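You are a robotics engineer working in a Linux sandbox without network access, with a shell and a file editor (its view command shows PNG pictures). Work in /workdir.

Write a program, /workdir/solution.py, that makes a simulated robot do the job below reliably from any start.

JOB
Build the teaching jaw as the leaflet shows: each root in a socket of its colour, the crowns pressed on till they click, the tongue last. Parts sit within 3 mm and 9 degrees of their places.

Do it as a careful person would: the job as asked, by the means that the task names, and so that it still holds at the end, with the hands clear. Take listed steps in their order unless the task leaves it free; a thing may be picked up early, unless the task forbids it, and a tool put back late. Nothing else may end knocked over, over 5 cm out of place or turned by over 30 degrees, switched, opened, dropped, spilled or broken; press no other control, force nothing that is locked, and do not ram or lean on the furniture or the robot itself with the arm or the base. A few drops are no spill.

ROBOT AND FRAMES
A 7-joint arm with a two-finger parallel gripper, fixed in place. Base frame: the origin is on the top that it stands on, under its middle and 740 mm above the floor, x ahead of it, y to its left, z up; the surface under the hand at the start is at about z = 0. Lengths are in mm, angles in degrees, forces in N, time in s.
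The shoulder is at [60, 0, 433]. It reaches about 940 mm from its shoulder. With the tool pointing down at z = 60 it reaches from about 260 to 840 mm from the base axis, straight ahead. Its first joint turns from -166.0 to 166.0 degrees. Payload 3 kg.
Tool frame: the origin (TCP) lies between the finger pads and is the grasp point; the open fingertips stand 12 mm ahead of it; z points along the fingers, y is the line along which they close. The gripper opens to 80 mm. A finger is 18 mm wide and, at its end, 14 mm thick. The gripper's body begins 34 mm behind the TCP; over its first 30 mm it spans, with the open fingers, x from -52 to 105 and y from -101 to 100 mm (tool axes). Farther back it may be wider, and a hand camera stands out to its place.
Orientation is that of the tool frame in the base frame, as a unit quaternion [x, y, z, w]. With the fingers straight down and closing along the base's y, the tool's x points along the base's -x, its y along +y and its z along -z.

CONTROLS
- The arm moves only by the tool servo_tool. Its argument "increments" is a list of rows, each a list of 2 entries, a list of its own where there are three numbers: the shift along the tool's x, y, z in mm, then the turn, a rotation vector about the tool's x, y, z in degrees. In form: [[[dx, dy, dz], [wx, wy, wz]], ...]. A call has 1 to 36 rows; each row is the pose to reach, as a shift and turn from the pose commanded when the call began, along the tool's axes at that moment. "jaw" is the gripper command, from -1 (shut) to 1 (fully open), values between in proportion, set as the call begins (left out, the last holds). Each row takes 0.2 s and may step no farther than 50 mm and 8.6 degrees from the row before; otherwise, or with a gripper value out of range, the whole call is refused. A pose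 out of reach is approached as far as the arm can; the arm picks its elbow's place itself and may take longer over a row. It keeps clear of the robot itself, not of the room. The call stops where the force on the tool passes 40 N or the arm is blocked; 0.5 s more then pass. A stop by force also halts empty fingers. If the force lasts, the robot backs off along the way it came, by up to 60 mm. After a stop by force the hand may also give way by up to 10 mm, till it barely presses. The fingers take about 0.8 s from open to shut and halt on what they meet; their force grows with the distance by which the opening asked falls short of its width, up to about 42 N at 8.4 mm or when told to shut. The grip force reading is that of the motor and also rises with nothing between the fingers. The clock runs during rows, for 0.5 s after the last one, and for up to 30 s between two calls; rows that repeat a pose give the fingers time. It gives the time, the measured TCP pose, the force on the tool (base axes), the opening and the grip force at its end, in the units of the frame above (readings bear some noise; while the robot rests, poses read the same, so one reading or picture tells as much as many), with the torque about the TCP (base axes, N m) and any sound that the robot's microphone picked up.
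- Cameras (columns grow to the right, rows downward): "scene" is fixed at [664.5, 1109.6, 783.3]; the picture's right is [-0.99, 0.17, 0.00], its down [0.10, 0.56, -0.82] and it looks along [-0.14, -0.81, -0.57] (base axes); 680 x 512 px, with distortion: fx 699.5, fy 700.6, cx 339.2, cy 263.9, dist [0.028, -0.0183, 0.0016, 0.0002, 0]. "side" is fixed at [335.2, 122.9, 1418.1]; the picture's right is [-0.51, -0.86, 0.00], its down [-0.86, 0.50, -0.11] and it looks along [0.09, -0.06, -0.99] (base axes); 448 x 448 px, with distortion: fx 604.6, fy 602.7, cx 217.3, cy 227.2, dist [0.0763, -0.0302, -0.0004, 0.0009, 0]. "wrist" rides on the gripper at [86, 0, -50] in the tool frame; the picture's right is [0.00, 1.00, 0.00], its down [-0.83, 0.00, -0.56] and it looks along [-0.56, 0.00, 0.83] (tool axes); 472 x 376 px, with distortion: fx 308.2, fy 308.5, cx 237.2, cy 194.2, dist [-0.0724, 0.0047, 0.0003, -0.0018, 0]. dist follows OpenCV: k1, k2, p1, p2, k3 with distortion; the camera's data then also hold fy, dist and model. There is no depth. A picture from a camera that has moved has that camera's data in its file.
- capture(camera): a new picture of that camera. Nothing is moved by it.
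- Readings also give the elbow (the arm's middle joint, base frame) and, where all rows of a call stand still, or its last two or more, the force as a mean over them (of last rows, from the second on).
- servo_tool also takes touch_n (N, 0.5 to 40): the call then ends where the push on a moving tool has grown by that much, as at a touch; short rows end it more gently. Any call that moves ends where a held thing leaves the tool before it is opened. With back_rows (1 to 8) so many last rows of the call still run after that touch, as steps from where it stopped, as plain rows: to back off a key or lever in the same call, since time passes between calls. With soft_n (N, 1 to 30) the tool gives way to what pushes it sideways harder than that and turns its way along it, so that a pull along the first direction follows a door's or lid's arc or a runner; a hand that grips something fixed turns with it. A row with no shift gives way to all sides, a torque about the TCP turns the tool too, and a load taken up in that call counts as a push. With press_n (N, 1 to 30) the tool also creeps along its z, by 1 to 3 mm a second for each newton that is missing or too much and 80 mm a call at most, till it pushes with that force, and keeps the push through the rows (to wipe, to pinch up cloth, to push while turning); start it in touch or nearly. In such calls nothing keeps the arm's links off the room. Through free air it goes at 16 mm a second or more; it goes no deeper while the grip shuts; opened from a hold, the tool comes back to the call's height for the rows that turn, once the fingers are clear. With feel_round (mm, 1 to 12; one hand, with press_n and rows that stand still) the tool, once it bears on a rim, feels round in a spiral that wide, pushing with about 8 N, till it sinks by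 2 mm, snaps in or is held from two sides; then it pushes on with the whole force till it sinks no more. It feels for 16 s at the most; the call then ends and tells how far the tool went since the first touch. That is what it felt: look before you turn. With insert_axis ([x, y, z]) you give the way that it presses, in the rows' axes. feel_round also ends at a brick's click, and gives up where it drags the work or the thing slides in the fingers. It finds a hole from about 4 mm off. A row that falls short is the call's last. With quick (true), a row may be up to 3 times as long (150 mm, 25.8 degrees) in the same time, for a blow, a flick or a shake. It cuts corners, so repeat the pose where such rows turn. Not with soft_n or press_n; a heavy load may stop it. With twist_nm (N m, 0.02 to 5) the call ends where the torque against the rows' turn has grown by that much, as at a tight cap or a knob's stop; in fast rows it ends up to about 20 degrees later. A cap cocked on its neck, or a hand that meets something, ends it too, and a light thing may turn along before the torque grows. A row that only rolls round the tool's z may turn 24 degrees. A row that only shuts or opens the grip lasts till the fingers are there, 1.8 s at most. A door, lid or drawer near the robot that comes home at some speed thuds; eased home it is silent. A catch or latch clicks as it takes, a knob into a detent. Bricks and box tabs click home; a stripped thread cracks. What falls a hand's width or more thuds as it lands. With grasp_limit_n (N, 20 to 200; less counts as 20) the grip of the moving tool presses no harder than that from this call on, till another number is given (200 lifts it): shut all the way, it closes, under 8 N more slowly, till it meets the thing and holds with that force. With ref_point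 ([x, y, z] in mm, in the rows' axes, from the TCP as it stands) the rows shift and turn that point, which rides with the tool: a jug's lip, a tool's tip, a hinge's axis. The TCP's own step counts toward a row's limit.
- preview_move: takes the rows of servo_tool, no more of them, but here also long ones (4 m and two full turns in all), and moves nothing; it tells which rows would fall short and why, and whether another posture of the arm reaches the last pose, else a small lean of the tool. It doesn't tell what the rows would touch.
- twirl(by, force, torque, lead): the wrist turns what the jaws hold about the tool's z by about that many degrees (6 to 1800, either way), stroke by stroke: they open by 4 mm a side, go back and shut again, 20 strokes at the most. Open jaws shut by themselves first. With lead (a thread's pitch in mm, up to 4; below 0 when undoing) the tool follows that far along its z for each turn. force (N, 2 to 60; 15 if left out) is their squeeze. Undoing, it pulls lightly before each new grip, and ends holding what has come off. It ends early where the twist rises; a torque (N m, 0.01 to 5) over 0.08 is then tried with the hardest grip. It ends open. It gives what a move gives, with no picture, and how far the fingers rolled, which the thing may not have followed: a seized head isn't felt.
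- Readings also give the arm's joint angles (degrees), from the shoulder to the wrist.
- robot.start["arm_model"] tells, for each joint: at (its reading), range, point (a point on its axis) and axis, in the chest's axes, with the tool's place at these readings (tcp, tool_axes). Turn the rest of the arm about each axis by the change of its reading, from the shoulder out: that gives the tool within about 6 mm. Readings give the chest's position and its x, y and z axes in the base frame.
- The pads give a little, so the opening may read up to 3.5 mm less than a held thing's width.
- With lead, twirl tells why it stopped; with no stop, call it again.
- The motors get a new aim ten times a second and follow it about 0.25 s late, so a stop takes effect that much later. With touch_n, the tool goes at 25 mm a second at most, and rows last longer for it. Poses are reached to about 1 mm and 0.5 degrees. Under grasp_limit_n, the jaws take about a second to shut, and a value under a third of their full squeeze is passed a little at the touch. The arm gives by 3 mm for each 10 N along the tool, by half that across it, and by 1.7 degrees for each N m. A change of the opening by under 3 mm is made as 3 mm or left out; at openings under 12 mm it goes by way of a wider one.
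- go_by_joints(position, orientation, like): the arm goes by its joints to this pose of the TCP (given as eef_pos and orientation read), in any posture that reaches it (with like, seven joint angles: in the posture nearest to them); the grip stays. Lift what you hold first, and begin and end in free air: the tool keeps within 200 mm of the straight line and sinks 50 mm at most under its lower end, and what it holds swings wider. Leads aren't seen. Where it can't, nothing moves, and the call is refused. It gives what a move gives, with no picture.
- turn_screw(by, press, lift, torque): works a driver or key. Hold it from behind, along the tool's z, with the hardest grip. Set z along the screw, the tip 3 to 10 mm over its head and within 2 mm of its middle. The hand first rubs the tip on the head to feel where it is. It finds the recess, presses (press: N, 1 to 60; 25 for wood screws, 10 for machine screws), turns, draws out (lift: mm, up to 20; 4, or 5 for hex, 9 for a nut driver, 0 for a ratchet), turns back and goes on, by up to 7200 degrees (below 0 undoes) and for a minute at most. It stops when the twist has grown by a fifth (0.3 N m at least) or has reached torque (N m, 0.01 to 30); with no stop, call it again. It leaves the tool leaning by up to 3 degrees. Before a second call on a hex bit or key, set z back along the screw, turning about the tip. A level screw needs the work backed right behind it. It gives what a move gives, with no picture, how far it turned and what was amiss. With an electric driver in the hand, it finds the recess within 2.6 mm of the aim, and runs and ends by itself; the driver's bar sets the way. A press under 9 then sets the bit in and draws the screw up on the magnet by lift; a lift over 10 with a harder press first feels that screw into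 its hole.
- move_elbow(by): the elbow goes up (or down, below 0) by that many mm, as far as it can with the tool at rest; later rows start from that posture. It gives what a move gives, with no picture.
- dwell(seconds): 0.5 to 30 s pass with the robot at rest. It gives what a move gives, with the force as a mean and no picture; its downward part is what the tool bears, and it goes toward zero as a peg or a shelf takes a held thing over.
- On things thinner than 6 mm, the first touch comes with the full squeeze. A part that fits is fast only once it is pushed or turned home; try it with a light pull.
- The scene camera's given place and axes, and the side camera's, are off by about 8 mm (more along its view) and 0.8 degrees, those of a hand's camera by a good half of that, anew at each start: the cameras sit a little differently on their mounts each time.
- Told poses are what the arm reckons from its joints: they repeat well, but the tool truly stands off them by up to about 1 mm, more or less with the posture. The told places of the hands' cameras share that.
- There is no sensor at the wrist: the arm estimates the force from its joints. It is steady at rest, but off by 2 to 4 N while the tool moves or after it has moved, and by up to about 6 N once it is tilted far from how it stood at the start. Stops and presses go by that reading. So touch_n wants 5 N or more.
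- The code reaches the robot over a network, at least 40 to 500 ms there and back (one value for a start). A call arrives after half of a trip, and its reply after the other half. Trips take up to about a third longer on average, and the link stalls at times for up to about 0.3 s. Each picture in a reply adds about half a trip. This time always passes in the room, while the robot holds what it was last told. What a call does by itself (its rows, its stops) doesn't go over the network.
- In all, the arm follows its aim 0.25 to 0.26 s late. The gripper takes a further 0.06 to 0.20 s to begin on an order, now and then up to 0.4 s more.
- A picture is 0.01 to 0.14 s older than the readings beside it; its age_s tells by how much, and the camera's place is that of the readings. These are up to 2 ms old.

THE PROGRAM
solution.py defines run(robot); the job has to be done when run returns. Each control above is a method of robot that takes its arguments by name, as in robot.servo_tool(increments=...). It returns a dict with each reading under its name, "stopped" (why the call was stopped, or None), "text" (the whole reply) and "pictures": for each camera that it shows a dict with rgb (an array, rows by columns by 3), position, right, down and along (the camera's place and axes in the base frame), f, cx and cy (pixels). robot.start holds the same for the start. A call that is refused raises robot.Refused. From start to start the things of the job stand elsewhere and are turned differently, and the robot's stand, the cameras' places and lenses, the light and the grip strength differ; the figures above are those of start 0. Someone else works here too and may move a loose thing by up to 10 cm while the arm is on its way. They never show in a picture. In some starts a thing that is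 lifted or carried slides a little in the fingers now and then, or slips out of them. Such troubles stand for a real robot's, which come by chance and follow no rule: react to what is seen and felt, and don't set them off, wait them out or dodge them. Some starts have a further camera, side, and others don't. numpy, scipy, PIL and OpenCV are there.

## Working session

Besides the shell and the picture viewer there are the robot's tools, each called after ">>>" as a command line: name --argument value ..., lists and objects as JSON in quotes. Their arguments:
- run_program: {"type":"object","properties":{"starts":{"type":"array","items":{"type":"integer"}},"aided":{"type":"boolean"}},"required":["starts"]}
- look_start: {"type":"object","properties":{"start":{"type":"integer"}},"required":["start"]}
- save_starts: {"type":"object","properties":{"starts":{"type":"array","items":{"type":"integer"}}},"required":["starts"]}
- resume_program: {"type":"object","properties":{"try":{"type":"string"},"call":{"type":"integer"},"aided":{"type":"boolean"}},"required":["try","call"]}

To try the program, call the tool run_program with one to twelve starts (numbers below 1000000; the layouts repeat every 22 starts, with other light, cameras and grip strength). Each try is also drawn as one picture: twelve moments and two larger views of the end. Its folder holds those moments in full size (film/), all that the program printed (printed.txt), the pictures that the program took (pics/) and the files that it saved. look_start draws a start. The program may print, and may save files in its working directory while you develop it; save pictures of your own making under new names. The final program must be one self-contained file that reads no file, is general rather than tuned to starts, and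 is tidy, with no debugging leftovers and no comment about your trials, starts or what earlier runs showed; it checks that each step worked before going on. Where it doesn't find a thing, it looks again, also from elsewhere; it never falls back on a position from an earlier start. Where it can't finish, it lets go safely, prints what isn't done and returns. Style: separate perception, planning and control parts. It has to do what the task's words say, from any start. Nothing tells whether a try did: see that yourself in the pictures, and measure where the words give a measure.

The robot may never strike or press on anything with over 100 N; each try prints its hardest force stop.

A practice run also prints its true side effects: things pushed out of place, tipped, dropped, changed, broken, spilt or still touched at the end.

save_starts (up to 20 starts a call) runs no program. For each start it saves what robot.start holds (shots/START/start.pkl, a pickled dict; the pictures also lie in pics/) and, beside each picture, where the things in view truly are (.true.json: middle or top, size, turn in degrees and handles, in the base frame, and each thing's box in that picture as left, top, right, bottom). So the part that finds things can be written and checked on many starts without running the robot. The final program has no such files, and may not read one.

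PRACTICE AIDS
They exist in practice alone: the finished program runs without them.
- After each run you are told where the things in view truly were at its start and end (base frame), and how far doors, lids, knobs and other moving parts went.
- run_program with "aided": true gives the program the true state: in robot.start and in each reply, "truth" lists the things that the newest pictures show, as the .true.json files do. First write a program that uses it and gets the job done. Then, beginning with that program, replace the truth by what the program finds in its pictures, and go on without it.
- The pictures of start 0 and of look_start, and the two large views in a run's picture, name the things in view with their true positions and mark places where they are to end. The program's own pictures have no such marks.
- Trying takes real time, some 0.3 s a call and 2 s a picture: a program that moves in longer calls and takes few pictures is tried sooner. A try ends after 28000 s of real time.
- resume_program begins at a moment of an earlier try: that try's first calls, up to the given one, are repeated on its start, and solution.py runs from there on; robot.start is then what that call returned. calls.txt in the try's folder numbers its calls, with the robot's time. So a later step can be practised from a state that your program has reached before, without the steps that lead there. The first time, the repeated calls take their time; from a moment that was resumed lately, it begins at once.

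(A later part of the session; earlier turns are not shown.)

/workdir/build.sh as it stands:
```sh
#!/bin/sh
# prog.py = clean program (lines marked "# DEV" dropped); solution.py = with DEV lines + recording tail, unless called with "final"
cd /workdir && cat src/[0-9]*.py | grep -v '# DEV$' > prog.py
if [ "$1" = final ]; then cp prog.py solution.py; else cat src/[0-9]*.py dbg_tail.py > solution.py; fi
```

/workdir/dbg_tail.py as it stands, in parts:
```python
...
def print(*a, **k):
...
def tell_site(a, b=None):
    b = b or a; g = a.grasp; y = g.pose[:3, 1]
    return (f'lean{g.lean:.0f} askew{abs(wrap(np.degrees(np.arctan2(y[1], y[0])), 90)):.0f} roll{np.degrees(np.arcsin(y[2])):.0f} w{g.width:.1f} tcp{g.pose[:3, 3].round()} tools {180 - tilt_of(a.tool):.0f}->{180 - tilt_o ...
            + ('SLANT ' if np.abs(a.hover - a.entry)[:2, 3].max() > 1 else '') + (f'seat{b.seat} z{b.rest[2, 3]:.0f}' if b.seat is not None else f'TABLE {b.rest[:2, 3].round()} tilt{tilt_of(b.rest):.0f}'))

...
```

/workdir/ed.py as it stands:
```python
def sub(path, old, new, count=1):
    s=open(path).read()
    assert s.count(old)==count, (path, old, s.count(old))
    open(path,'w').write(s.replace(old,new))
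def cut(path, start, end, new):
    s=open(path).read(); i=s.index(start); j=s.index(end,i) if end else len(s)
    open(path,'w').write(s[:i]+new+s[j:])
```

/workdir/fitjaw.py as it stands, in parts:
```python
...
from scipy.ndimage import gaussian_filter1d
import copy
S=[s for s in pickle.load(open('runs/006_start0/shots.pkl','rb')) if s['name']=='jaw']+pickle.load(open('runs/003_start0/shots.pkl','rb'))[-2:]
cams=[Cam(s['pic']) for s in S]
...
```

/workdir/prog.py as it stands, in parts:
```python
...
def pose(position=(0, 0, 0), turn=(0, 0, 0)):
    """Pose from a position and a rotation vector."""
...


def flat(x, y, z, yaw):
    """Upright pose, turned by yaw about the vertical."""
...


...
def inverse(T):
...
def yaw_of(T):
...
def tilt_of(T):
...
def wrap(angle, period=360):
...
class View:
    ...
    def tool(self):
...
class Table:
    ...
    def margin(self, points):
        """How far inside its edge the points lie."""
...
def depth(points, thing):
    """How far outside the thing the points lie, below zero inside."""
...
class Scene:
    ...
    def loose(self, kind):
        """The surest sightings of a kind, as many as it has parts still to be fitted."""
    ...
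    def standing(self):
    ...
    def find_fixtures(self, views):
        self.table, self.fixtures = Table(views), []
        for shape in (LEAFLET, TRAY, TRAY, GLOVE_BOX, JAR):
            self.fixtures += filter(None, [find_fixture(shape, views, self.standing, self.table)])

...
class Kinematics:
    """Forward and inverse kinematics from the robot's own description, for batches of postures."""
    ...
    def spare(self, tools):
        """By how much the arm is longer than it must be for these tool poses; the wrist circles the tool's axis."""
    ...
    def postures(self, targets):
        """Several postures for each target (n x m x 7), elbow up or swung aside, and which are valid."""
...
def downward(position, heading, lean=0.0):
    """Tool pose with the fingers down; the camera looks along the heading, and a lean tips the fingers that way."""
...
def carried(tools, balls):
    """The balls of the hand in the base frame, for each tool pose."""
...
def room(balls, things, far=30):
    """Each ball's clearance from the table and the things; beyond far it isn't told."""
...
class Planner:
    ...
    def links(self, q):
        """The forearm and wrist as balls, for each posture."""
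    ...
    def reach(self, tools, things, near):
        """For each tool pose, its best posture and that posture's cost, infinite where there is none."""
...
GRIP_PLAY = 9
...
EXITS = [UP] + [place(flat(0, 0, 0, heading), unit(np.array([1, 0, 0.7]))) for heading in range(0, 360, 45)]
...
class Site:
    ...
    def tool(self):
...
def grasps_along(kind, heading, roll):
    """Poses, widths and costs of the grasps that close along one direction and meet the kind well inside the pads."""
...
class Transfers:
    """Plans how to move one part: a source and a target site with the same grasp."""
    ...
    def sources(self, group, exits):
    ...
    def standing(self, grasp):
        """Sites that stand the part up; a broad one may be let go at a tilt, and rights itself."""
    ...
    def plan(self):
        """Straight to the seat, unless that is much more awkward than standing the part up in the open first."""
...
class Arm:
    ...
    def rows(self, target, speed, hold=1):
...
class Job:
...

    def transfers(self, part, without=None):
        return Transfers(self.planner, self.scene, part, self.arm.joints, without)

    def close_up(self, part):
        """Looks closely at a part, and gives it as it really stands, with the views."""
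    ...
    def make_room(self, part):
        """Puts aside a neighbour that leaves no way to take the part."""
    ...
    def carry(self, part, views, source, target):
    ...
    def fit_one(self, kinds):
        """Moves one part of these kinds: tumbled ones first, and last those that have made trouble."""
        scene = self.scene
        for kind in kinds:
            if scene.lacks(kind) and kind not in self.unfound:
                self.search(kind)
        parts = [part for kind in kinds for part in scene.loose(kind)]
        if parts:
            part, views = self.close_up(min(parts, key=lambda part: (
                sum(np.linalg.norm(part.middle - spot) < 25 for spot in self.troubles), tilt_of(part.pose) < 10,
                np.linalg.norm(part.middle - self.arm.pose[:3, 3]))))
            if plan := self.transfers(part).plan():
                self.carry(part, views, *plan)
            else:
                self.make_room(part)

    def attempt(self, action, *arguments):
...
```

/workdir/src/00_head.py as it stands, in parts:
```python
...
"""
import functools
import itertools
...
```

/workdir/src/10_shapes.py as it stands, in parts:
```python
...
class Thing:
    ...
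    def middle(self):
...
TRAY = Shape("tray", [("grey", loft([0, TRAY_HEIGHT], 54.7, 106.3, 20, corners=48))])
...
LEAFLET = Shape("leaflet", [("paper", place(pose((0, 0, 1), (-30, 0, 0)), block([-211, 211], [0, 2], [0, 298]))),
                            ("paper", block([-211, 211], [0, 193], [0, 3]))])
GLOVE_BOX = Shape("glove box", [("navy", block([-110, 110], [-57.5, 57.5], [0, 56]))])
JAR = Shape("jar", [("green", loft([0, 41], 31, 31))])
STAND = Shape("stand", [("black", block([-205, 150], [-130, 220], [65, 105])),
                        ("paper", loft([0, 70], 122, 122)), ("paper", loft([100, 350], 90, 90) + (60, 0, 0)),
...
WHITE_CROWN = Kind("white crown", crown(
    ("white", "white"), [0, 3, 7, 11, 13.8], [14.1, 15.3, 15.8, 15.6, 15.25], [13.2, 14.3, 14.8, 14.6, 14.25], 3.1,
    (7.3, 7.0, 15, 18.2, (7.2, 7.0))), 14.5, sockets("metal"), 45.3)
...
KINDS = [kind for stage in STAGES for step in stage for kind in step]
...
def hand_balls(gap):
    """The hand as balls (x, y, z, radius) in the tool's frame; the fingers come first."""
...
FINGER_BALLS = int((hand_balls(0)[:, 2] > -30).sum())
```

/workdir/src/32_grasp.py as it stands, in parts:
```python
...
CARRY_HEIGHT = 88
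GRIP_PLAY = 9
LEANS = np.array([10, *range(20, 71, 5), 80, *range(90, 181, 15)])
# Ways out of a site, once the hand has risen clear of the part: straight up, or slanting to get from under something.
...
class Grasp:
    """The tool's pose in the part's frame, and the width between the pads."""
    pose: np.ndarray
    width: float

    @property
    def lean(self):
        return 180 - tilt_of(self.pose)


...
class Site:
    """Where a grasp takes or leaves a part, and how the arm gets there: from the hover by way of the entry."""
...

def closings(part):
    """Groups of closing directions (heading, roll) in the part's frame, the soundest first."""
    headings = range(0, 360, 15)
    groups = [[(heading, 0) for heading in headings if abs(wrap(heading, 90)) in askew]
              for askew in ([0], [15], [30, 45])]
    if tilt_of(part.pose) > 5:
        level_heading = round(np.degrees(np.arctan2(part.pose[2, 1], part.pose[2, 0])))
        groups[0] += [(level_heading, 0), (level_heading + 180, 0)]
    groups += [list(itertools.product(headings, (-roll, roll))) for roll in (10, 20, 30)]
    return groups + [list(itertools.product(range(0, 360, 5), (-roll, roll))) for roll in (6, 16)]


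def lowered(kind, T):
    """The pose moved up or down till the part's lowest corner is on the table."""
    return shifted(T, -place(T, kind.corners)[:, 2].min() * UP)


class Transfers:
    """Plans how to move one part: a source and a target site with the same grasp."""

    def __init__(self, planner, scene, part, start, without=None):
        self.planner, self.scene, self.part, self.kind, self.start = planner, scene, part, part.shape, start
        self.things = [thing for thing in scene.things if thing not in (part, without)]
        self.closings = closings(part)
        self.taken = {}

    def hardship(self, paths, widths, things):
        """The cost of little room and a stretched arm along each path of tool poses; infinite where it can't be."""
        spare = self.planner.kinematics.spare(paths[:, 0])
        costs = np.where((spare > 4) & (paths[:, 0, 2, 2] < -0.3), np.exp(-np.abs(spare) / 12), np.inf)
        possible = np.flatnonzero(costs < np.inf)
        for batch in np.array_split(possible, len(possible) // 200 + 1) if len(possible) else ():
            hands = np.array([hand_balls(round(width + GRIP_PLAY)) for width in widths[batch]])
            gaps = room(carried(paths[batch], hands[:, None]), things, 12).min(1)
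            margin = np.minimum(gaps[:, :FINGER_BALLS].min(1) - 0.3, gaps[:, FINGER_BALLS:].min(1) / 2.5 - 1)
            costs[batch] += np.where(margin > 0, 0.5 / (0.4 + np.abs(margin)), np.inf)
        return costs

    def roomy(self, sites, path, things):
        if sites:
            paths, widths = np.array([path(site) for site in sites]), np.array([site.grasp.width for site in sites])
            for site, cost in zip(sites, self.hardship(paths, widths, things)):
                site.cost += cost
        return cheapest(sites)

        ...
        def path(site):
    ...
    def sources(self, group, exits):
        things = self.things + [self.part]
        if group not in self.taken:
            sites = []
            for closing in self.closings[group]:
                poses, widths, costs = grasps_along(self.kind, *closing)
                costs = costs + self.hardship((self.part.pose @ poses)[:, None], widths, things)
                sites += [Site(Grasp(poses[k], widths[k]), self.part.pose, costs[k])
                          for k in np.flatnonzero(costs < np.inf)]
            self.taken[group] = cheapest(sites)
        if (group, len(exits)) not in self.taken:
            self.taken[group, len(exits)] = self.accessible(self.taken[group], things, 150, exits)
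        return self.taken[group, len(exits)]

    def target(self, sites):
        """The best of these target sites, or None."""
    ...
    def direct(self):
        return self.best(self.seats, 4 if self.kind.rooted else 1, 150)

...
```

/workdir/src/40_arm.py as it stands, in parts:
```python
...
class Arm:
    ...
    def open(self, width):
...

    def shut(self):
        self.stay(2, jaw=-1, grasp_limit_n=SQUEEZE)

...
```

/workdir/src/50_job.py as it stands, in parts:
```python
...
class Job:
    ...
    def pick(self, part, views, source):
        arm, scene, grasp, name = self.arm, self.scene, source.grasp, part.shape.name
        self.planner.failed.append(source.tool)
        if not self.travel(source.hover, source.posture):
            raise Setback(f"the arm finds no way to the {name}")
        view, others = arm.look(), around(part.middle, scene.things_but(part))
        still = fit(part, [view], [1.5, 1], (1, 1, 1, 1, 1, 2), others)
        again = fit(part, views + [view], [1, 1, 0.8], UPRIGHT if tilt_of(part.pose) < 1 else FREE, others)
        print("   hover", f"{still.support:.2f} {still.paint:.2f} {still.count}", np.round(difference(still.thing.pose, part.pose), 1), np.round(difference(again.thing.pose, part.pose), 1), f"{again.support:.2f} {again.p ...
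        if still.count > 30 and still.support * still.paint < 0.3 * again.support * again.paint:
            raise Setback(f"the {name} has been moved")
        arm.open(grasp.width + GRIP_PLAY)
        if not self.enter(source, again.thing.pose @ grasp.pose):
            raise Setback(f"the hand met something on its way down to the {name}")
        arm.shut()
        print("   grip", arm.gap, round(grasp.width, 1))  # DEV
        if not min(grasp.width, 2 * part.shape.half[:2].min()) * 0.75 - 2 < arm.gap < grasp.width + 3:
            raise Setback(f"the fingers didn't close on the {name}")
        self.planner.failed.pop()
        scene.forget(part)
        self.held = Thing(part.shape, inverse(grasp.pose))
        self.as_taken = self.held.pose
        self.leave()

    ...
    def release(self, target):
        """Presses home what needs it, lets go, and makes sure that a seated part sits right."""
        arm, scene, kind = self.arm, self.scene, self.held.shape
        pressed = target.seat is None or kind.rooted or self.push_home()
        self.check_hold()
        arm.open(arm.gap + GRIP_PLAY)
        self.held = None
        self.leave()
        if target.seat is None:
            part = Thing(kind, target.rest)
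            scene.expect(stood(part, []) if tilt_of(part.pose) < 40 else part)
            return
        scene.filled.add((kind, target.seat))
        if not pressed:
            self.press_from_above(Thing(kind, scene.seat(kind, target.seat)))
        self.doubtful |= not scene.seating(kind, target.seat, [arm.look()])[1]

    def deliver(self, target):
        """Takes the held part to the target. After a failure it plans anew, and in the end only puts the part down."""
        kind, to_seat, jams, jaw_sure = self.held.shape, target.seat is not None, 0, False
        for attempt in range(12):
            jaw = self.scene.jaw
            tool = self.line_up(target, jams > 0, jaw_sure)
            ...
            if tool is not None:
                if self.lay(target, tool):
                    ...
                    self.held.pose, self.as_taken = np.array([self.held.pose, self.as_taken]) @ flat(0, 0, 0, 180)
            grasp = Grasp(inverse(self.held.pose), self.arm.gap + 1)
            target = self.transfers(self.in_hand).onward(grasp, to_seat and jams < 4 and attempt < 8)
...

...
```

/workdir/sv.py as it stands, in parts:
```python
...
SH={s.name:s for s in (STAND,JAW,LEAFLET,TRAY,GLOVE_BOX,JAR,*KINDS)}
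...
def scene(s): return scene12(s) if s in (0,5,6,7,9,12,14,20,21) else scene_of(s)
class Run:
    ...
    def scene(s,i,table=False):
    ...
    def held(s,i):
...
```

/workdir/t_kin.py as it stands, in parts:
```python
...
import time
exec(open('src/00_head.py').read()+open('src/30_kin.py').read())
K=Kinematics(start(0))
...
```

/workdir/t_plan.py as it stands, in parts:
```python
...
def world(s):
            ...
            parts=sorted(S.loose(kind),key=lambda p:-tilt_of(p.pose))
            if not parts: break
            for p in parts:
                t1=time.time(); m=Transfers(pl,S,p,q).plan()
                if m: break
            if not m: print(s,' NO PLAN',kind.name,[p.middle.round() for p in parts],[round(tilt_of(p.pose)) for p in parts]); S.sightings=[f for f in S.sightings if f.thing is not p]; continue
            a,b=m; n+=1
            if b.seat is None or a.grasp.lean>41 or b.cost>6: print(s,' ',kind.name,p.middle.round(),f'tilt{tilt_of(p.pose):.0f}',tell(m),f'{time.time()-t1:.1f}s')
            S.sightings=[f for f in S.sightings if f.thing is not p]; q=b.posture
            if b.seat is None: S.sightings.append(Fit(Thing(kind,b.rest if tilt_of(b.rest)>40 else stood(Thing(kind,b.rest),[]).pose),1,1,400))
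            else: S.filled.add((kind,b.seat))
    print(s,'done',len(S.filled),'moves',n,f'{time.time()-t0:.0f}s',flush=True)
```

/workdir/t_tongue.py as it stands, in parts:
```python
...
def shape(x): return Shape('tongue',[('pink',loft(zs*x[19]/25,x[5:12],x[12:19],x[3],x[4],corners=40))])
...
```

```bash
cd /workdir && cat > t_w6.py <<'EOF'
from t_plan import *
L,S=world(6); pl=Planner(Kinematics(L['start'])); q=pl.kinematics.home
S.sightings=[f for f in S.sightings if not f.thing.shape.rooted]
p=S.loose(WHITE_CROWN)[0]; print(p.pose[:3,3],yaw_of(p.pose))
for t in S.things: print(t.shape.name,t.pose[:3,3].round(),round(yaw_of(t.pose)), depth(p.middle,t).round())
T=Transfers(pl,S,p,q); things=T.things+[p]; rows=[]
for g,group in enumerate(T.closings):
    for c in group:
        poses,w,cost=grasps_along(p.shape,*c)
        if not len(w): continue
        tools=p.pose@poses; spare=pl.kinematics.spare(tools); ok=(spare>4)&(tools[:,2,2]<-0.3)
        if not ok.any(): continue
        hands=np.array([hand_balls(round(x+GRIP_PLAY)) for x in w[ok]]); gaps=room(carried(tools[ok],hands),things,12)
        m=np.minimum(gaps[:,:FINGER_BALLS].min(1)-0.3,gaps[:,FINGER_BALLS:].min(1)/2.5-1)
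        for k in np.argsort(-m)[:1]: rows.append((m[k],g,c,round(180-tilt_of(tools[ok][k])),poses[ok][k][:3,3].round(),spare[ok][k].round(),gaps[k,:FINGER_BALLS].min().round(1),gaps[k,FINGER_BALLS:].min().round(1),hands[k][gaps[k].argmin()]))
for r in sorted(rows,key=lambda r:-r[0])[:14]: print(r)
EOF
OMP_NUM_THREADS=1 python3 t_w6.py | sed 's/np.float64//g; s/array//g'
```

```text
[836.61  94.5   -0.  ] 127.96909372469929
stand [0. 0. 0.] 0 687.0
jaw [496.  64.   0.] -135 184.0
leaflet [624. -37.   0.] -136 34.0
tray [651. 195.  -0.] 45 96.0
tray [329. -75.  -0.] 45 443.0
glove box [997. 146.  -0.] 51 46.0
jar [ 388. -475.   -0.] 68 682.0
white crown [837.  94.  -0.] 128 -5.0
steel crown [581. 369.  -0.] 7 358.0
gold crown [850. 153.  -0.] 40 43.0
tongue [ 210. -143.   -0.] 35 624.0
((-0.4817383754503908), 6, (150, 6), 21, ([ 8., -3., 20.]), (8.0), (0.5), (1.3), ([ -4. , -39.5, -20. ,   6. ]))
((-0.6008609061562311), 1, (345, 0), 40, ([11., -3., 18.]), (5.0), (-0.3), (1.7), ([  4.,  38., -20.,   6.]))
((-1.041721257273639), 3, (0, 10), 41, ([ 0., -3., 23.]), (9.0), (-0.7), (0.4), ([ -4. ,  37.5, -28. ,   6. ]))
((-1.053715449771221), 6, (355, 6), 55, ([11., -2., 23.]), (12.0), (-0.8), (4.2), ([  4.,  37., -20.,   6.]))
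((-1.4014888217465795), 6, (330, -6), 21, ([ 8., -3., 20.]), (8.0), (0.5), (-1.0), ([ 60.,   0., -78.,  14.]))
((-1.5817508439160293), 1, (165, 0), 30, ([11., -3., 14.]), (7.0), (-1.3), (0.2), ([ -4., -38., -20.,   6.]))
((-1.6332842105202048), 6, (335, -6), 21, ([10., -4., 17.]), (12.0), (-1.3), (1.2), ([-8.5, 34.5, 11.5,  0.5]))
((-1.6332842140107744), 6, (155, 6), 21, ([10., -4., 17.]), (12.0), (-1.3), (3.1), ([  8.5, -34.5,  11.5,   0.5]))
((-1.7239466853600043), 6, (345, -6), 50, ([11., -2., 17.]), (11.0), (-1.4), (1.6), ([-8.5, 33.5, 11.5,  0.5]))
((-1.9114241543068602), 3, (180, -10), 31, ([11., -2., 20.]), (7.0), (-1.6), (1.2), ([ -4. , -37.5, -20. ,   6. ]))
((-1.9621861546484525), 6, (175, -6), 26, ([ 7., -2., 23.]), (6.0), (-1.7), (-0.6), ([  4., -37., -20.,   6.]))
((-1.9640462861722257), 3, (0, -10), 56, ([ 0.,  2., 20.]), (41.0), (-1.1), (-2.4), ([ 91.,   7., -58.,  18.]))
((-1.9917259509552878), 3, (150, 10), 31, ([ 4., -0., 20.]), (11.0), (-1.7), (0.6), ([ -4. , -39.5, -20. ,   6. ]))
((-1.9952934103426743), 6, (145, 6), 12, ([10., -5., 17.]), (8.0), (-0.5), (-2.5), ([-46., -11., -72.,   7.]))
```

```bash
cd /workdir && python3 - <<'EOF'
from ed import *
P='src/32_grasp.py'
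sub(P,'GRIP_PLAY = 9\n','GRIP_PLAY, TIGHT_PLAY = 9, 5.5\n')
sub(P,'''    """The tool's pose in the part's frame, and the width between the pads."""
    pose: np.ndarray
    width: float
''','''    """The tool's pose in the part's frame, the width between the pads, and by how much more they open."""
    pose: np.ndarray
    width: float
    play: float
''')
cut(P,'def closings(part):','def lowered(','''def closings(part):
    """Groups of closing directions (heading, roll) in the part's frame, each with its play, the soundest first."""
    headings = range(0, 360, 15)
    groups = [[(heading, 0) for heading in headings if abs(wrap(heading, 90)) in askew]
              for askew in ([0], [15], [30, 45])]
    if tilt_of(part.pose) > 5:
        level_heading = round(np.degrees(np.arctan2(part.pose[2, 1], part.pose[2, 0])))
        groups[0] += [(level_heading, 0), (level_heading + 180, 0)]
    rolled = [list(itertools.product(headings, (-roll, roll))) for roll in (10, 20, 30)]
    fine = [list(itertools.product(range(0, 360, 5), (-roll, roll))) for roll in (6, 16)]
    return [(group, GRIP_PLAY) for group in groups] + [(group, TIGHT_PLAY) for group in [sum(groups, [])] + rolled + fine]


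''')
sub(P,'def hardship(self, paths, widths, things):','def hardship(self, paths, openings, things):')
sub(P,'[hand_balls(round(width + GRIP_PLAY)) for width in widths[batch]]','[hand_balls(round(opening)) for opening in openings[batch]]')
sub(P,'''            paths, widths = np.array([path(site) for site in sites]), np.array([site.grasp.width for site in sites])
            for site, cost in zip(sites, self.hardship(paths, widths, things)):''','''            openings = np.array([site.grasp.width + site.grasp.play for site in sites])
            for site, cost in zip(sites, self.hardship(np.array([path(site) for site in sites]), openings, things)):''')
sub(P,'''            sites = []
            for closing in self.closings[group]:
                poses, widths, costs = grasps_along(self.kind, *closing)
                costs = costs + self.hardship((self.part.pose @ poses)[:, None], widths, things)
                sites += [Site(Grasp(poses[k], widths[k]), self.part.pose, costs[k])''','''            sites, (directions, play) = [], self.closings[group]
            for direction in directions:
                poses, widths, costs = grasps_along(self.kind, *direction)
                costs = costs + self.hardship((self.part.pose @ poses)[:, None], widths + play, things)
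                sites += [Site(Grasp(poses[k], widths[k], play), self.part.pose, costs[k] + 2 * (play < GRIP_PLAY))''')
sub(P,'4 if self.kind.rooted else 1','5 if self.kind.rooted else 1')
P='src/50_job.py'
sub(P,'arm.open(grasp.width + GRIP_PLAY)','arm.open_exactly(grasp.width + grasp.play)')
sub(P,'''        arm.open(arm.gap + GRIP_PLAY)
        self.held = None''','''        arm.open(arm.gap + target.grasp.play)
        self.held = None''')
sub(P,'Grasp(inverse(self.held.pose), self.arm.gap + 1)','Grasp(inverse(self.held.pose), self.arm.gap + 1, target.grasp.play)')
P='src/40_arm.py'
sub(P,'''    def shut(self):''','''    def open_exactly(self, width):
        """The fingers don't make small changes, so these go by way of a wider opening."""
        if 0.5 < abs(width - self.gap) < 3.5:
            self.open(width + 8)
        self.open(width)

    def shut(self):''')
sub('dbg_tail.py',"w{g.width:.1f} tcp","w{g.width:.1f}+{g.play} tcp")
sub('t_plan.py',"w{g.width:.1f} tcp","w{g.width:.1f}+{g.play} tcp")
EOF
./build.sh && (OMP_NUM_THREADS=1 timeout 570 python3 t_plan.py 6 9 8 10 11 13 14 > v/plan_a.txt 2>&1 & OMP_NUM_THREADS=1 timeout 570 python3 t_plan.py 7 19 20 15 17 18 21 > v/plan_b.txt 2>&1; wait); cat v/plan_a.txt v/plan_b.txt | cut -c1-170 | grep -v "  tongue"
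```

```text
6   white crown [837.  94.   9.] tilt0 lean45 askew15 roll0 w30.7+5.5 tcp[ 7. -1. 24.] tools 45->45 cost15.3 TABLE [475. 325.] tilt0 7.0s
6   gold crown [850. 153.   9.] tilt0 lean30 askew0 roll0 w30.3+9 tcp[-0.  0. 24.] tools 30->30 cost5.3 TABLE [575. 400.] tilt0 3.7s
6 done 20 moves 22 64s
9   premolar [868.  47.  24.] tilt0 lean22 askew15 roll20 w28.3+5.5 tcp[-4.  2. 39.] tools 22->22 cost14.1 TABLE [350. 300.] tilt0 42.2s
9   white crown [869. 229.   9.] tilt0 lean30 askew0 roll0 w29.5+9 tcp[-4. -0. 20.] tools 30->30 cost6.9 TABLE [550. 425.] tilt0 3.0s
9 done 20 moves 22 101s
8   incisor [184.  33.  29.] tilt0 lean50 askew15 roll0 w17.3+9 tcp[-4.  1. 44.] tools 50->50 cost7.4 seat2 z18 7.9s
8   premolar [381. -63.  24.] tilt0 lean0 askew0 roll0 w21.1+9 tcp[ 0. -0. 39.] tools 0->0 cost1.1 TABLE [ 350. -250.] tilt0 22.0s
8 done 20 moves 22 81s
10   premolar [284.  22.  28.] tilt0 lean45 askew0 roll0 w24.1+9 tcp[ 0.  0. 42.] tools 45->45 cost4.5 seat2 z18 4.2s
10   white crown [835. 243.   9.] tilt0 lean20 askew0 roll0 w29.5+9 tcp[ 0. -0. 18.] tools 20->20 cost3.9 TABLE [550. 425.] tilt0 6.0s
10 done 20 moves 21 54s
11   incisor [269.  71.  25.] tilt0 lean45 askew0 roll0 w16.9+9 tcp[ 0. -0. 41.] tools 45->45 cost4.7 seat3 z18 3.7s
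11   wisdom tooth [883. 225.  22.] tilt0 lean45 askew15 roll0 w29.1+9 tcp[-2.  7. 42.] tools 45->45 cost9.1 seat1 z18 5.3s
11   gold crown [823. 300.   9.] tilt0 lean25 askew0 roll0 w28.5+9 tcp[ 0. -0. 18.] tools 25->25 cost4.9 TABLE [550. 425.] tilt0 5.5s
11 done 20 moves 21 61s
13   canine [729. 498.  26.] tilt0 lean30 askew0 roll0 w20.1+9 tcp[-0.  0. 38.] tools 30->30 cost3.4 TABLE [250. 475.] tilt0 4.9s
13   wisdom tooth [832. 357.  22.] tilt0 lean40 askew0 roll0 w25.9+9 tcp[ 4.  0. 45.] tools 40->40 cost6.6 seat0 z18 0.5s
13   white crown [622. 618.   9.] tilt0 lean35 askew0 roll0 w29.5+9 tcp[-4.  0. 18.] tools 35->35 cost5.3 TABLE [325. 425.] tilt0 3.2s
13 done 20 moves 23 130s
14 done 19 moves 19 44s
7   incisor [233.  75.  25.] tilt0 lean45 askew0 roll0 w16.9+9 tcp[-0.  0. 41.] tools 45->45 cost4.3 seat0 z18 3.8s
7   canine [801. 154.  26.] tilt0 lean10 askew0 roll0 w20.1+9 tcp[ 0. -0. 38.] tools 10->10 cost3.3 TABLE [425. 375.] tilt0 4.6s
7   premolar [858.  68.  24.] tilt0 lean22 askew30 roll20 w26.1+5.5 tcp[-2. -1. 41.] tools 22->22 cost13.5 TABLE [425. 375.] tilt0 30.5s
7 done 20 moves 22 88s
19   premolar [235. 212.  24.] tilt0 lean10 askew15 roll0 w24.4+9 tcp[ 4.  1. 39.] tools 10->10 cost6.1 seat2 z18 12.7s
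19  NO PLAN molar [array([861., 140.,  23.])] [0]
19   premolar stump [ 186. -146.   19.] tilt0 lean40 askew0 roll0 w11.3+9 tcp[-0.  0. 44.] tools 40->40 cost3.2 TABLE [ 275. -275.] tilt0 5.0s
19   steel crown [773. 431.  10.] tilt0 lean30 askew0 roll0 w20.7+9 tcp[ 0. -0. 18.] tools 30->30 cost4.7 TABLE [500. 475.] tilt0 4.2s
19 done 19 moves 21 151s
20   canine [321.  46.   7.] tilt84 lean80 askew5 roll-6 w21.3+5.5 tcp[11. -1. 30.] tools 4->10 cost14.6 TABLE [ 411. -274.] tilt90 110.7s
20   canine [ 400. -250.   10.] tilt90 lean65 askew0 roll-10 w21.4+5.5 tcp[ 9.  1. 38.] tools 26->65 cost13.3 SLANT TABLE [ 350. -250.] tilt0 44.1s
20   premolar [172. 206.  24.] tilt0 lean30 askew0 roll0 w21.1+9 tcp[ -0. -11.  39.] tools 30->30 cost3.6 TABLE [175. 325.] tilt0 7.6s
20 done 20 moves 24 218s
15   incisor [211.  14.  29.] tilt0 lean55 askew0 roll0 w16.9+9 tcp[ 0. -0. 41.] tools 55->55 cost4.3 seat3 z18 3.3s
15   steel crown [750. 390.  10.] tilt0 lean20 askew0 roll0 w20.7+9 tcp[ 0. -0. 18.] tools 20->20 cost2.6 TABLE [550. 425.] tilt0 5.2s
15   gold crown [854. 239.   9.] tilt0 lean30 askew0 roll0 w28.5+9 tcp[ 0.  0. 20.] tools 30->30 cost5.2 TABLE [550. 425.] tilt0 3.4s
15 done 20 moves 22 50s
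```

```bash
cd /workdir && cat > t_w19.py <<'EOF'
from t_plan import *
s=int(sys.argv[1]); kind=SH[sys.argv[2]]; spot=np.array(eval(sys.argv[3]))
L,S=world(s); pl=Planner(Kinematics(L['start'])); q=pl.kinematics.home
S.sightings=[f for f in S.sightings if KINDS.index(f.thing.shape)>=KINDS.index(kind)]
p=min(S.loose(kind),key=lambda p:np.linalg.norm(p.middle[:2]-spot)); print(p.pose[:3,3],yaw_of(p.pose))
for t in S.things:
    if depth(p.middle,t)<90: print(t.shape.name,t.pose[:3,3].round(),round(yaw_of(t.pose)), depth(p.middle,t).round())
T=Transfers(pl,S,p,q)
for g in range(len(T.closings)):
    t0=time.time(); a=T.sources(g,EXITS[:1]); b=T.sources(g,EXITS[1:])
    print(g,len(T.taken[g]),len(a),len(b),[sum(len(T.standing(x.grasp))>0 for x in l) for l in (a,b)],[round(l[0].cost,1) for l in (a,b) if l],round(time.time()-t0))
    for x in T.taken[g][:3]: print('    ',round(x.cost,1),round(x.grasp.lean),round(180-tilt_of(x.tool)),x.grasp.pose[:3,3].round(),pl.kinematics.spare(x.tool[None]).round(), pl.kinematics.postures(x.tool[None])[1], room(pl.links(pl.kinematics.postures(x.tool[None])[0][0]),T.things).min(1).round())
EOF
OMP_NUM_THREADS=1 python3 t_w19.py 19 molar "(861,140)" | sed 's/np.float64//g; s/array//g'
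```

```text
[861. 140.   0.] 32.0
leaflet [603.  33.  -0.] -138 52.0
glove box [997. 220.  -0.] 51 38.0
molar [861. 140.   0.] 32 -1.0
0 0 0 0 [0, 0] [] 1
1 0 0 0 [0, 0] [] 1
2 0 0 0 [0, 0] [] 2
3 0 0 0 [0, 0] [] 2
4 0 0 0 [0, 0] [] 8
5 1 0 0 [0, 0] [] 7
     18.1 57 57 [-8. -8. 35.] [17.] [[ True  True  True False  True]] [-51. -52. -60. -59. -52.]
6 1 0 0 [0, 0] [] 6
     15.8 31 31 [ 4.  6. 41.] [4.] [[False False False  True False]] [30. 30. 30. 30. 30.]
7 0 0 0 [0, 0] [] 22
8 5 0 0 [0, 0] [] 20
     15.0 57 57 [-8. -8. 39.] [4.] [[ True  True  True False  True]] [-60. -59. -62. -49. -59.]
     15.3 52 52 [-6. -7. 35.] [7.] [[ True  True  True False  True]] [-54. -58. -51. -45. -57.]
     15.9 52 52 [-7. -9. 35.] [7.] [[ True  True  True False  True]] [-55. -59. -52. -46. -58.]
```

```bash
cd /workdir && cat > t_w19b.py <<'EOF'
from t_plan import *
s=int(sys.argv[1]); kind=SH[sys.argv[2]]; spot=np.array(eval(sys.argv[3])); Z=float(sys.argv[4]); gap=int(sys.argv[5])
L,S=world(s); pl=Planner(Kinematics(L['start'])); q=pl.kinematics.home
p=min(S.loose(kind),key=lambda p:np.linalg.norm(p.middle[:2]-spot)); things=S.standing
# tool axis leaning towards azimuth az by lean; spin about the axis
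for lean in (15,20,25,30,40,50):
    out=[]
    for az in range(-60,91,15):
        tools=np.array([downward((*p.middle[:2],Z),az,lean)@flat(0,0,0,spin) for spin in range(0,360,10)])
        sp=pl.kinematics.spare(tools)[0]; g=room(carried(tools,hand_balls(gap)),things,30).min(1); k=g.argmax()
        roll=np.degrees(np.arcsin(tools[k,2,1]))
        qq,c=pl.reach(tools[k:k+1],things,q)
        out.append(f'{g[k]:4.0f}/{roll:3.0f}{"*" if np.isfinite(c[0]) else " "}' if sp>2 else '    -    ')
    print(lean,' '.join(out))
EOF
OMP_NUM_THREADS=1 python3 t_w19b.py 19 molar "(861,140)" 46 38; OMP_NUM_THREADS=1 python3 t_w19b.py 19 molar "(861,140)" 58 0; grep -n "molar \[861" -A12 runs/014_start19/out.txt | cut -c1-190 | head -16; ls runs/014_start19/film | head -20
```

```text
15     -         -       -8/ 15*  -16/  0*  -22/  0   -27/ 11   -30/  0   -32/  0      -         -         -    
20     -         -      -11/ 19*  -20/  0*  -26/  0*  -34/  0   -40/  0   -41/  0   -47/ 15      -         -    
25     -       -2/ 21*  -10/ 25*  -15/ 25*  -23/  0*  -32/  0   -44/  0   -46/ 19   -48/-25      -         -    
30     -       -3/ 30*   -4/ 30*  -10/ 29*  -19/  0*  -31/  0*  -44/  0   -44/ 23   -56/-29      -         -    
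40     -       -3/ 39*   -6/ 40*   -4/ 37*  -15/ 34*  -30/  0*  -47/ 29   -51/ 29   -52/ 29      -         -    
50     -       -5/ 46*   -7/ 49*   -9/ 46   -21/  0   -32/  0*  -50/-29*  -58/  0*  -29/ 36      -         -    
15     -         -       -8/ 15*  -16/  0*  -22/  0*  -27/ 11   -30/  0   -31/  0      -         -         -    
20     -       -2/ 17*  -10/ 19*  -14/  0*  -20/  0*  -28/  0*  -37/  0   -41/  0   -41/  0      -         -    
25     -       -3/ 21*   -4/ 25*   -9/ 25*  -17/ 25*  -26/  0*  -38/  0   -50/  0   -48/ 19      -         -    
30     -       -3/ 26*   -5/ 29*   -6/-28*  -13/ 28*  -25/  0*  -38/  0*  -50/ 23   -50/-29      -         -    
40     -       -3/ 40*   -7/ 39*   -7/-37*  -15/ 34*  -24/  0*  -41/ 29   -45/-39*  -58/ 29   -26/ 29      -    
50     -       -3/ 46*   -5/ 49*   -8/ 46*  -20/ 46   -27/  0*  -46/ 36   -52/  0*  -35/ 36     2/-49      -    
125:[427 p146 t828] molar [861.6 140.5  23.3] yaw -148 tilt 0 lean31 askew30 roll30 w36.0 tcp[-4. -8. 43.] tools 31->31 cost20.2 TABLE [300. 275.] tilt0
126-[430 p147 t863]    hover 0.68 0.73 171 [0.7 0.4] [0.1 0.2] 0.58 0.79
127-[434 p147 t871]    grip 34.3 36.0
128-[439 p148 t879]    hold 0.29 [ 1.4  0.2 -0.2] [ 0.  -0.8  2.3] | 0.36 [ 4.9  0.1 -1.8] [-0.3 -2.1  1.1] flip 0.00
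129-[441 p148 t885]    short 0.0 [0.2 0.4] [2.8, -2.3, 8.0] False 
130-[451 p151 t901] molar [301.1 275.4  23.3] yaw 120 tilt 0 lean0 askew0 roll0 w31.5 tcp[-0.  0. 39.] tools 0->0 cost0.8 seat1 z18
131-[453 p152 t906]    hover 0.72 0.90 141 [0.9 0.8] [0.1 0.2] 0.64 0.85
132-[457 p152 t914]    grip 30.9 31.5
133-[462 p153 t920]    hold 0.39 [-0.1  0.2 -0.6] [ 0.1 -0.6 -0.3] | 0.41 [-1.1  0.2 -0.1] [ 0.  -0.9 -0.3] flip 0.00
134-[462 p153 t920]    jaw 0.41/0.41 n321 shift 0.3
135-[464 p153 t926]    short -0.2 [-0.1 -0.6] [0.0, -1.2, 5.2] False 
136-[464 p153 t926]    short -0.2 [-0.1 -0.6] [0.0, -1.2, 5.2] False 
137-[464 p153 t926]    short -0.2 [-0.1 -0.6] [0.0, -1.2, 5.2] False 
00_0s.png
01_33s.png
02_120s.png
03_178s.png
04_253s.png
05_402s.png
06_559s.png
07_861s.png
08_1007s.png
09_1181s.png
10_1480s.png
11_1677s.png
```

```bash
cd /workdir && python3 -c "
import cv2,numpy as np
a=cv2.imread('runs/014_start19/film/00_0s.png'); b=cv2.imread('runs/014_start19/film/07_861s.png'); print(a.shape)
cv2.imwrite('v/a.png',np.hstack([a,b]))"
```

```text
(400, 640, 3)
```

View /workdir/v/a.png

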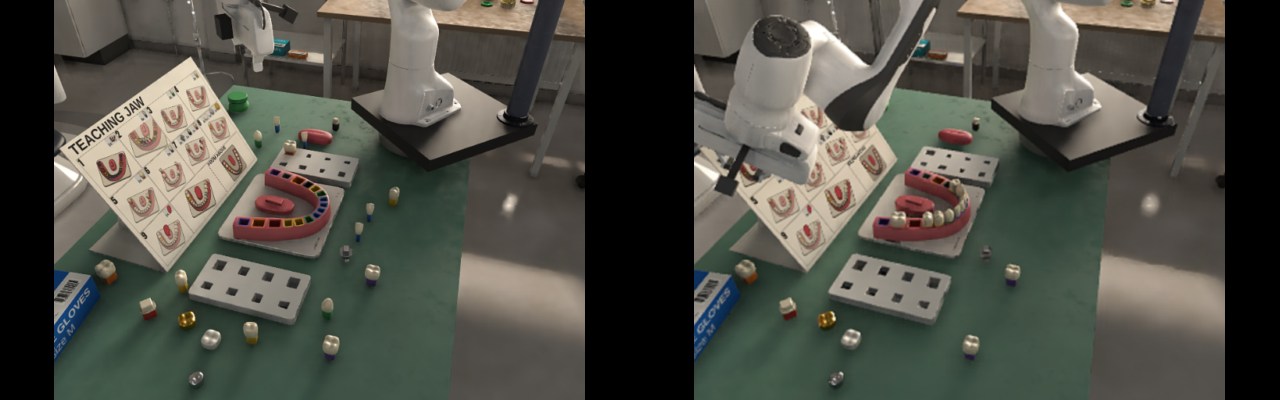

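```bash
cd /workdir && python3 - <<'EOF'
from ed import *
P='src/32_grasp.py'
sub(P,'''class Transfers:
    """Plans how to move one part: a source and a target site with the same grasp."""

    def __init__(self, planner, scene, part, start, without=None):
        self.planner, self.scene, self.part, self.kind, self.start = planner, scene, part, part.shape, start
        self.things = [thing for thing in scene.things if thing not in (part, without)]
''','''def shaved(thing, by):
    """The thing with its faces set back, so that the hand may pass it with less than the usual margin."""
    shape = copy.copy(thing.shape)
    shape.bounds = shape.bounds - by
    return Thing(shape, thing.pose)


class Transfers:
    """Plans how to move one part: a source and a target site with the same grasp."""

    def __init__(self, planner, scene, part, start, without=None, leeway=0):
        self.planner, self.scene, self.part, self.kind, self.start = planner, scene, part, part.shape, start
        self.things = [shaved(thing, leeway) if thing.shape in (LEAFLET, GLOVE_BOX, JAR) else thing
                       for thing in scene.things if thing not in (part, without)]
''')
sub('src/00_head.py','import functools','import copy\nimport functools')
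sub('t_w19.py','T=Transfers(pl,S,p,q)','T=Transfers(pl,S,p,q,None,float(sys.argv[4]))')
sub('t_w19.py','T.taken[g][:3]','a[:1]+b[:1]')
sub('t_w19.py',", pl.kinematics.postures(x.tool[None])[1], room(pl.links(pl.kinematics.postures(x.tool[None])[0][0]),T.things).min(1).round())",")")
sub('t_w19.py',"range(len(T.closings))","range(7)")
EOF
./build.sh; (OMP_NUM_THREADS=1 python3 t_w19.py 19 molar "(861,140)" 4 > v/a.txt & OMP_NUM_THREADS=1 python3 t_w19.py 19 molar "(861,140)" 8 > v/b.txt; wait); (OMP_NUM_THREADS=1 python3 t_w19.py 9 premolar "(868,47)" 4 >> v/a.txt & OMP_NUM_THREADS=1 python3 t_w19.py 9 premolar "(868,47)" 0 >> v/b.txt; wait); cat v/a.txt v/b.txt | sed 's/np.float64//g; s/array//g'
```

```text
[861. 140.   0.] 32.0
leaflet [603.  33.  -0.] -138 52.0
glove box [997. 220.  -0.] 51 38.0
molar [861. 140.   0.] 32 -1.0
0 0 0 0 [0, 0] [] 1
1 0 0 0 [0, 0] [] 1
2 0 0 0 [0, 0] [] 2
3 0 0 0 [0, 0] [] 2
4 0 0 0 [0, 0] [] 8
5 17 3 0 [3, 0] [(19.0)] 8
     19.0 22 22 [ 5.  8. 41.] [4.]
6 8 5 0 [5, 0] [(21.2)] 6
     21.2 31 31 [ 1.  6. 43.] [8.]
[868.  47.   0.] 38.0
leaflet [573. -78.   0.] -132 80.0
glove box [995. 148.  -0.] 51 49.0
premolar [868.  47.   0.] 38 -1.0
0 0 0 0 [0, 0] [] 1
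1 145 0 0 [0, 0] [] 4
2 326 0 0 [0, 0] [] 9
3 471 0 0 [0, 0] [] 12
4 647 21 0 [21, 0] [(10.9)] 21
     10.9 22 22 [ 1.  1. 42.] [26.]
5 660 150 0 [150, 0] [(12.8)] 20
     12.8 22 22 [-4.  2. 39.] [18.]
6 294 150 0 [150, 0] [(13.5)] 11
     13.5 31 31 [ 0.  3. 41.] [32.]
[861. 140.   0.] 32.0
leaflet [603.  33.  -0.] -138 52.0
glove box [997. 220.  -0.] 51 38.0
molar [861. 140.   0.] 32 -1.0
0 0 0 0 [0, 0] [] 1
1 0 0 0 [0, 0] [] 1
2 0 0 0 [0, 0] [] 2
3 0 0 0 [0, 0] [] 2
4 7 0 0 [0, 0] [] 9
5 58 7 0 [7, 0] [(17.2)] 9
     17.2 22 22 [ 1.  4. 41.] [6.]
6 28 14 0 [14, 0] [(16.8)] 7
     16.8 30 30 [-1.  5. 43.] [14.]
[868.  47.   0.] 38.0
leaflet [573. -78.   0.] -132 80.0
glove box [995. 148.  -0.] 51 49.0
premolar [868.  47.   0.] 38 -1.0
0 0 0 0 [0, 0] [] 1
1 48 0 0 [0, 0] [] 2
2 130 0 0 [0, 0] [] 4
3 178 0 0 [0, 0] [] 6
4 332 0 0 [0, 0] [] 14
5 462 150 0 [150, 0] [(12.8)] 16
     12.8 22 22 [-4.  2. 39.] [18.]
6 232 113 0 [113, 0] [(13.5)] 10
     13.5 31 31 [ 0.  3. 41.] [32.]
```

```bash
cd /workdir && python3 - <<'EOF'
from ed import *
P='src/50_job.py'
sub(P,'''    def transfers(self, part, without=None):
        return Transfers(self.planner, self.scene, part, self.arm.joints, without)
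''','''    def transfers(self, part, without=None, leeway=0):
        return Transfers(self.planner, self.scene, part, self.arm.joints, without, leeway)
''')
sub(P,'''        if parts:
            part, views = self.close_up(min(parts, key=lambda part: (
                sum(np.linalg.norm(part.middle - spot) < 25 for spot in self.troubles), tilt_of(part.pose) < 10,
                np.linalg.norm(part.middle - self.arm.pose[:3, 3]))))
            if plan := self.transfers(part).plan():
                self.carry(part, views, *plan)
            else:
                self.make_room(part)
''','''        if not parts:
            return
        part, views = self.close_up(min(parts, key=lambda part: (
            sum(np.linalg.norm(part.middle - spot) < 25 for spot in self.troubles), tilt_of(part.pose) < 10,
            np.linalg.norm(part.middle - self.arm.pose[:3, 3]))))
        hemmed_in = any(thing.shape in BYSTANDERS and depth(part.middle, thing) < 120 for thing in scene.fixtures)
        for leeway in (0, 4, 8) if hemmed_in else (0,):
            if plan := self.transfers(part, leeway=leeway).plan():
                print("   leeway", leeway) if leeway else None  # DEV
                return self.carry(part, views, *plan)
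        self.make_room(part)
''')
sub('src/32_grasp.py','(LEAFLET, GLOVE_BOX, JAR)','BYSTANDERS')
sub('src/10_shapes.py','STAND = Shape','BYSTANDERS = [LEAFLET, GLOVE_BOX, JAR]\nSTAND = Shape')
sub('src/24_scene.py','for shape in (LEAFLET, TRAY, TRAY, GLOVE_BOX, JAR):','for shape in (LEAFLET, TRAY, TRAY, GLOVE_BOX, JAR):')
EOF
./build.sh && python3 -c "import prog" && python3 -m pyflakes prog.py 2>/dev/null; (OMP_NUM_THREADS=1 timeout 570 python3 t_parts.py 0 1 2 3 4 5 6 > v/a.txt 2>&1 & OMP_NUM_THREADS=1 timeout 570 python3 t_route.py 014_start9 014_start12 >v/c.txt 2>&1 ; OMP_NUM_THREADS=1 timeout 500 python3 t_parts.py 12 13 14 15 16 17  > v/b.txt 2>&1; wait); cat v/a.txt v/b.txt | cut -c1-200; tail -3 v/c.txt
```

```text
0 54s 20 dropped [] med [1.24 0.64 0.33] minscore 0.17 {}
1 48s 20 dropped [np.float64(0.09)] med [1.11 1.46 0.21] minscore 0.11 {'molar': 1}
  BAD incisor@[ 313. -109.   25.] tilt0 sup0.26 p0.48 n261 true model incisor d1.1 yawerr-160 tilt0
  EXTRA steel crown@[532. 354.  10.] tilt0 sup0.29 p0.64 n234
  MISS model molar [272.0, -206.0, 28.0] tilt0
2 60s 21 dropped [np.float64(0.16)] med [0.94 0.97 0.3 ] minscore 0.15 {}
3 47s 21 dropped [np.float64(0.13), np.float64(0.1), np.float64(0.1)] med [0.98 2.77 0.19] minscore 0.14 {'incisor': 2}
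  EXTRA wisdom tooth@[628.  50.  22.] tilt0 sup0.27 p0.67 n350
  EXTRA gold crown@[301. 146.   9.] tilt0 sup0.26 p0.68 n480
  MISS model incisor [229.0, -90.0, 29.0] tilt0
  MISS model incisor [193.0, -130.0, 29.0] tilt0
4 49s 21 dropped [np.float64(0.13)] med [1.   2.62 0.22] minscore 0.13 {}
  BAD incisor@[ 180. -107.   29.] tilt0 sup0.27 p0.57 n196 true model incisor d0.9 yawerr177 tilt0
  EXTRA steel crown@[209. -57.  10.] tilt0 sup0.53 p0.94 n15
5 51s 20 dropped [] med [1.03 1.43 0.29] minscore 0.24 {}
6 55s 22 dropped [np.float64(0.14), np.float64(0.09), np.float64(0.08)] med [1.34 1.49 0.28] minscore 0.15 {'implant': 0}
  MISS model implant [688.0, 197.0, 24.0] tilt0
12 54s 23 dropped [np.float64(0.1), np.float64(0.09), np.float64(0.08)] med [1.07 1.84 0.21] minscore 0.12 {}
  BAD premolar stump@[350. -44.  23.] tilt0 sup0.26 p0.53 n299 true model premolar stump d2.4 yawerr-16 tilt0
13 44s 21 dropped [np.float64(0.11)] med [1.2  1.53 0.25] minscore 0.11 {}
  BAD incisor@[367.  65.  26.] tilt14 sup0.34 p0.55 n196 true model incisor d2.7 yawerr178 tilt0
  BAD incisor@[293.  64.  26.] tilt7 sup0.30 p0.52 n233 true model incisor d3.3 yawerr-179 tilt0
  EXTRA white crown@[622. 618.   9.] tilt0 sup0.34 p0.55 n278
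  EXTRA steel crown@[402. 508.  10.] tilt0 sup0.29 p0.80 n215
14 62s 21 dropped [np.float64(0.13), np.float64(0.13)] med [1.08 1.69 0.27] minscore 0.13 {'implant': 0}
  MISS model implant [423.0, 340.0, 11.0] tilt74
15 38s 21 dropped [np.float64(0.11)] med [1.11 1.74 0.23] minscore 0.1 {}
16 43s 20 dropped [] med [1.47 1.34 0.21] minscore 0.1 {}
  EXTRA steel crown@[367. 639.  10.] tilt0 sup0.27 p0.79 n162
  EXTRA gold crown@[412. 705.   9.] tilt0 sup0.31 p0.68 n399
17 43s 23 dropped [np.float64(0.19), np.float64(0.14), np.float64(0.12), np.float64(0.1)] med [1.36 1.21 0.21] minscore 0.09 {'premolar': 2}
  EXTRA wisdom tooth@[508. 288.  22.] tilt0 sup0.42 p0.36 n431
  EXTRA steel crown@[526. 381.  12.] tilt72 sup0.38 p0.60 n165
  MISS model premolar [293.0, 0.0, 29.0] tilt0
    t=time.time(); r=list(itertools.islice(P.routes(a,b,hand,things),2))
                                           ^^^^^^^^
AttributeError: 'Planner' object has no attribute 'routes'
```

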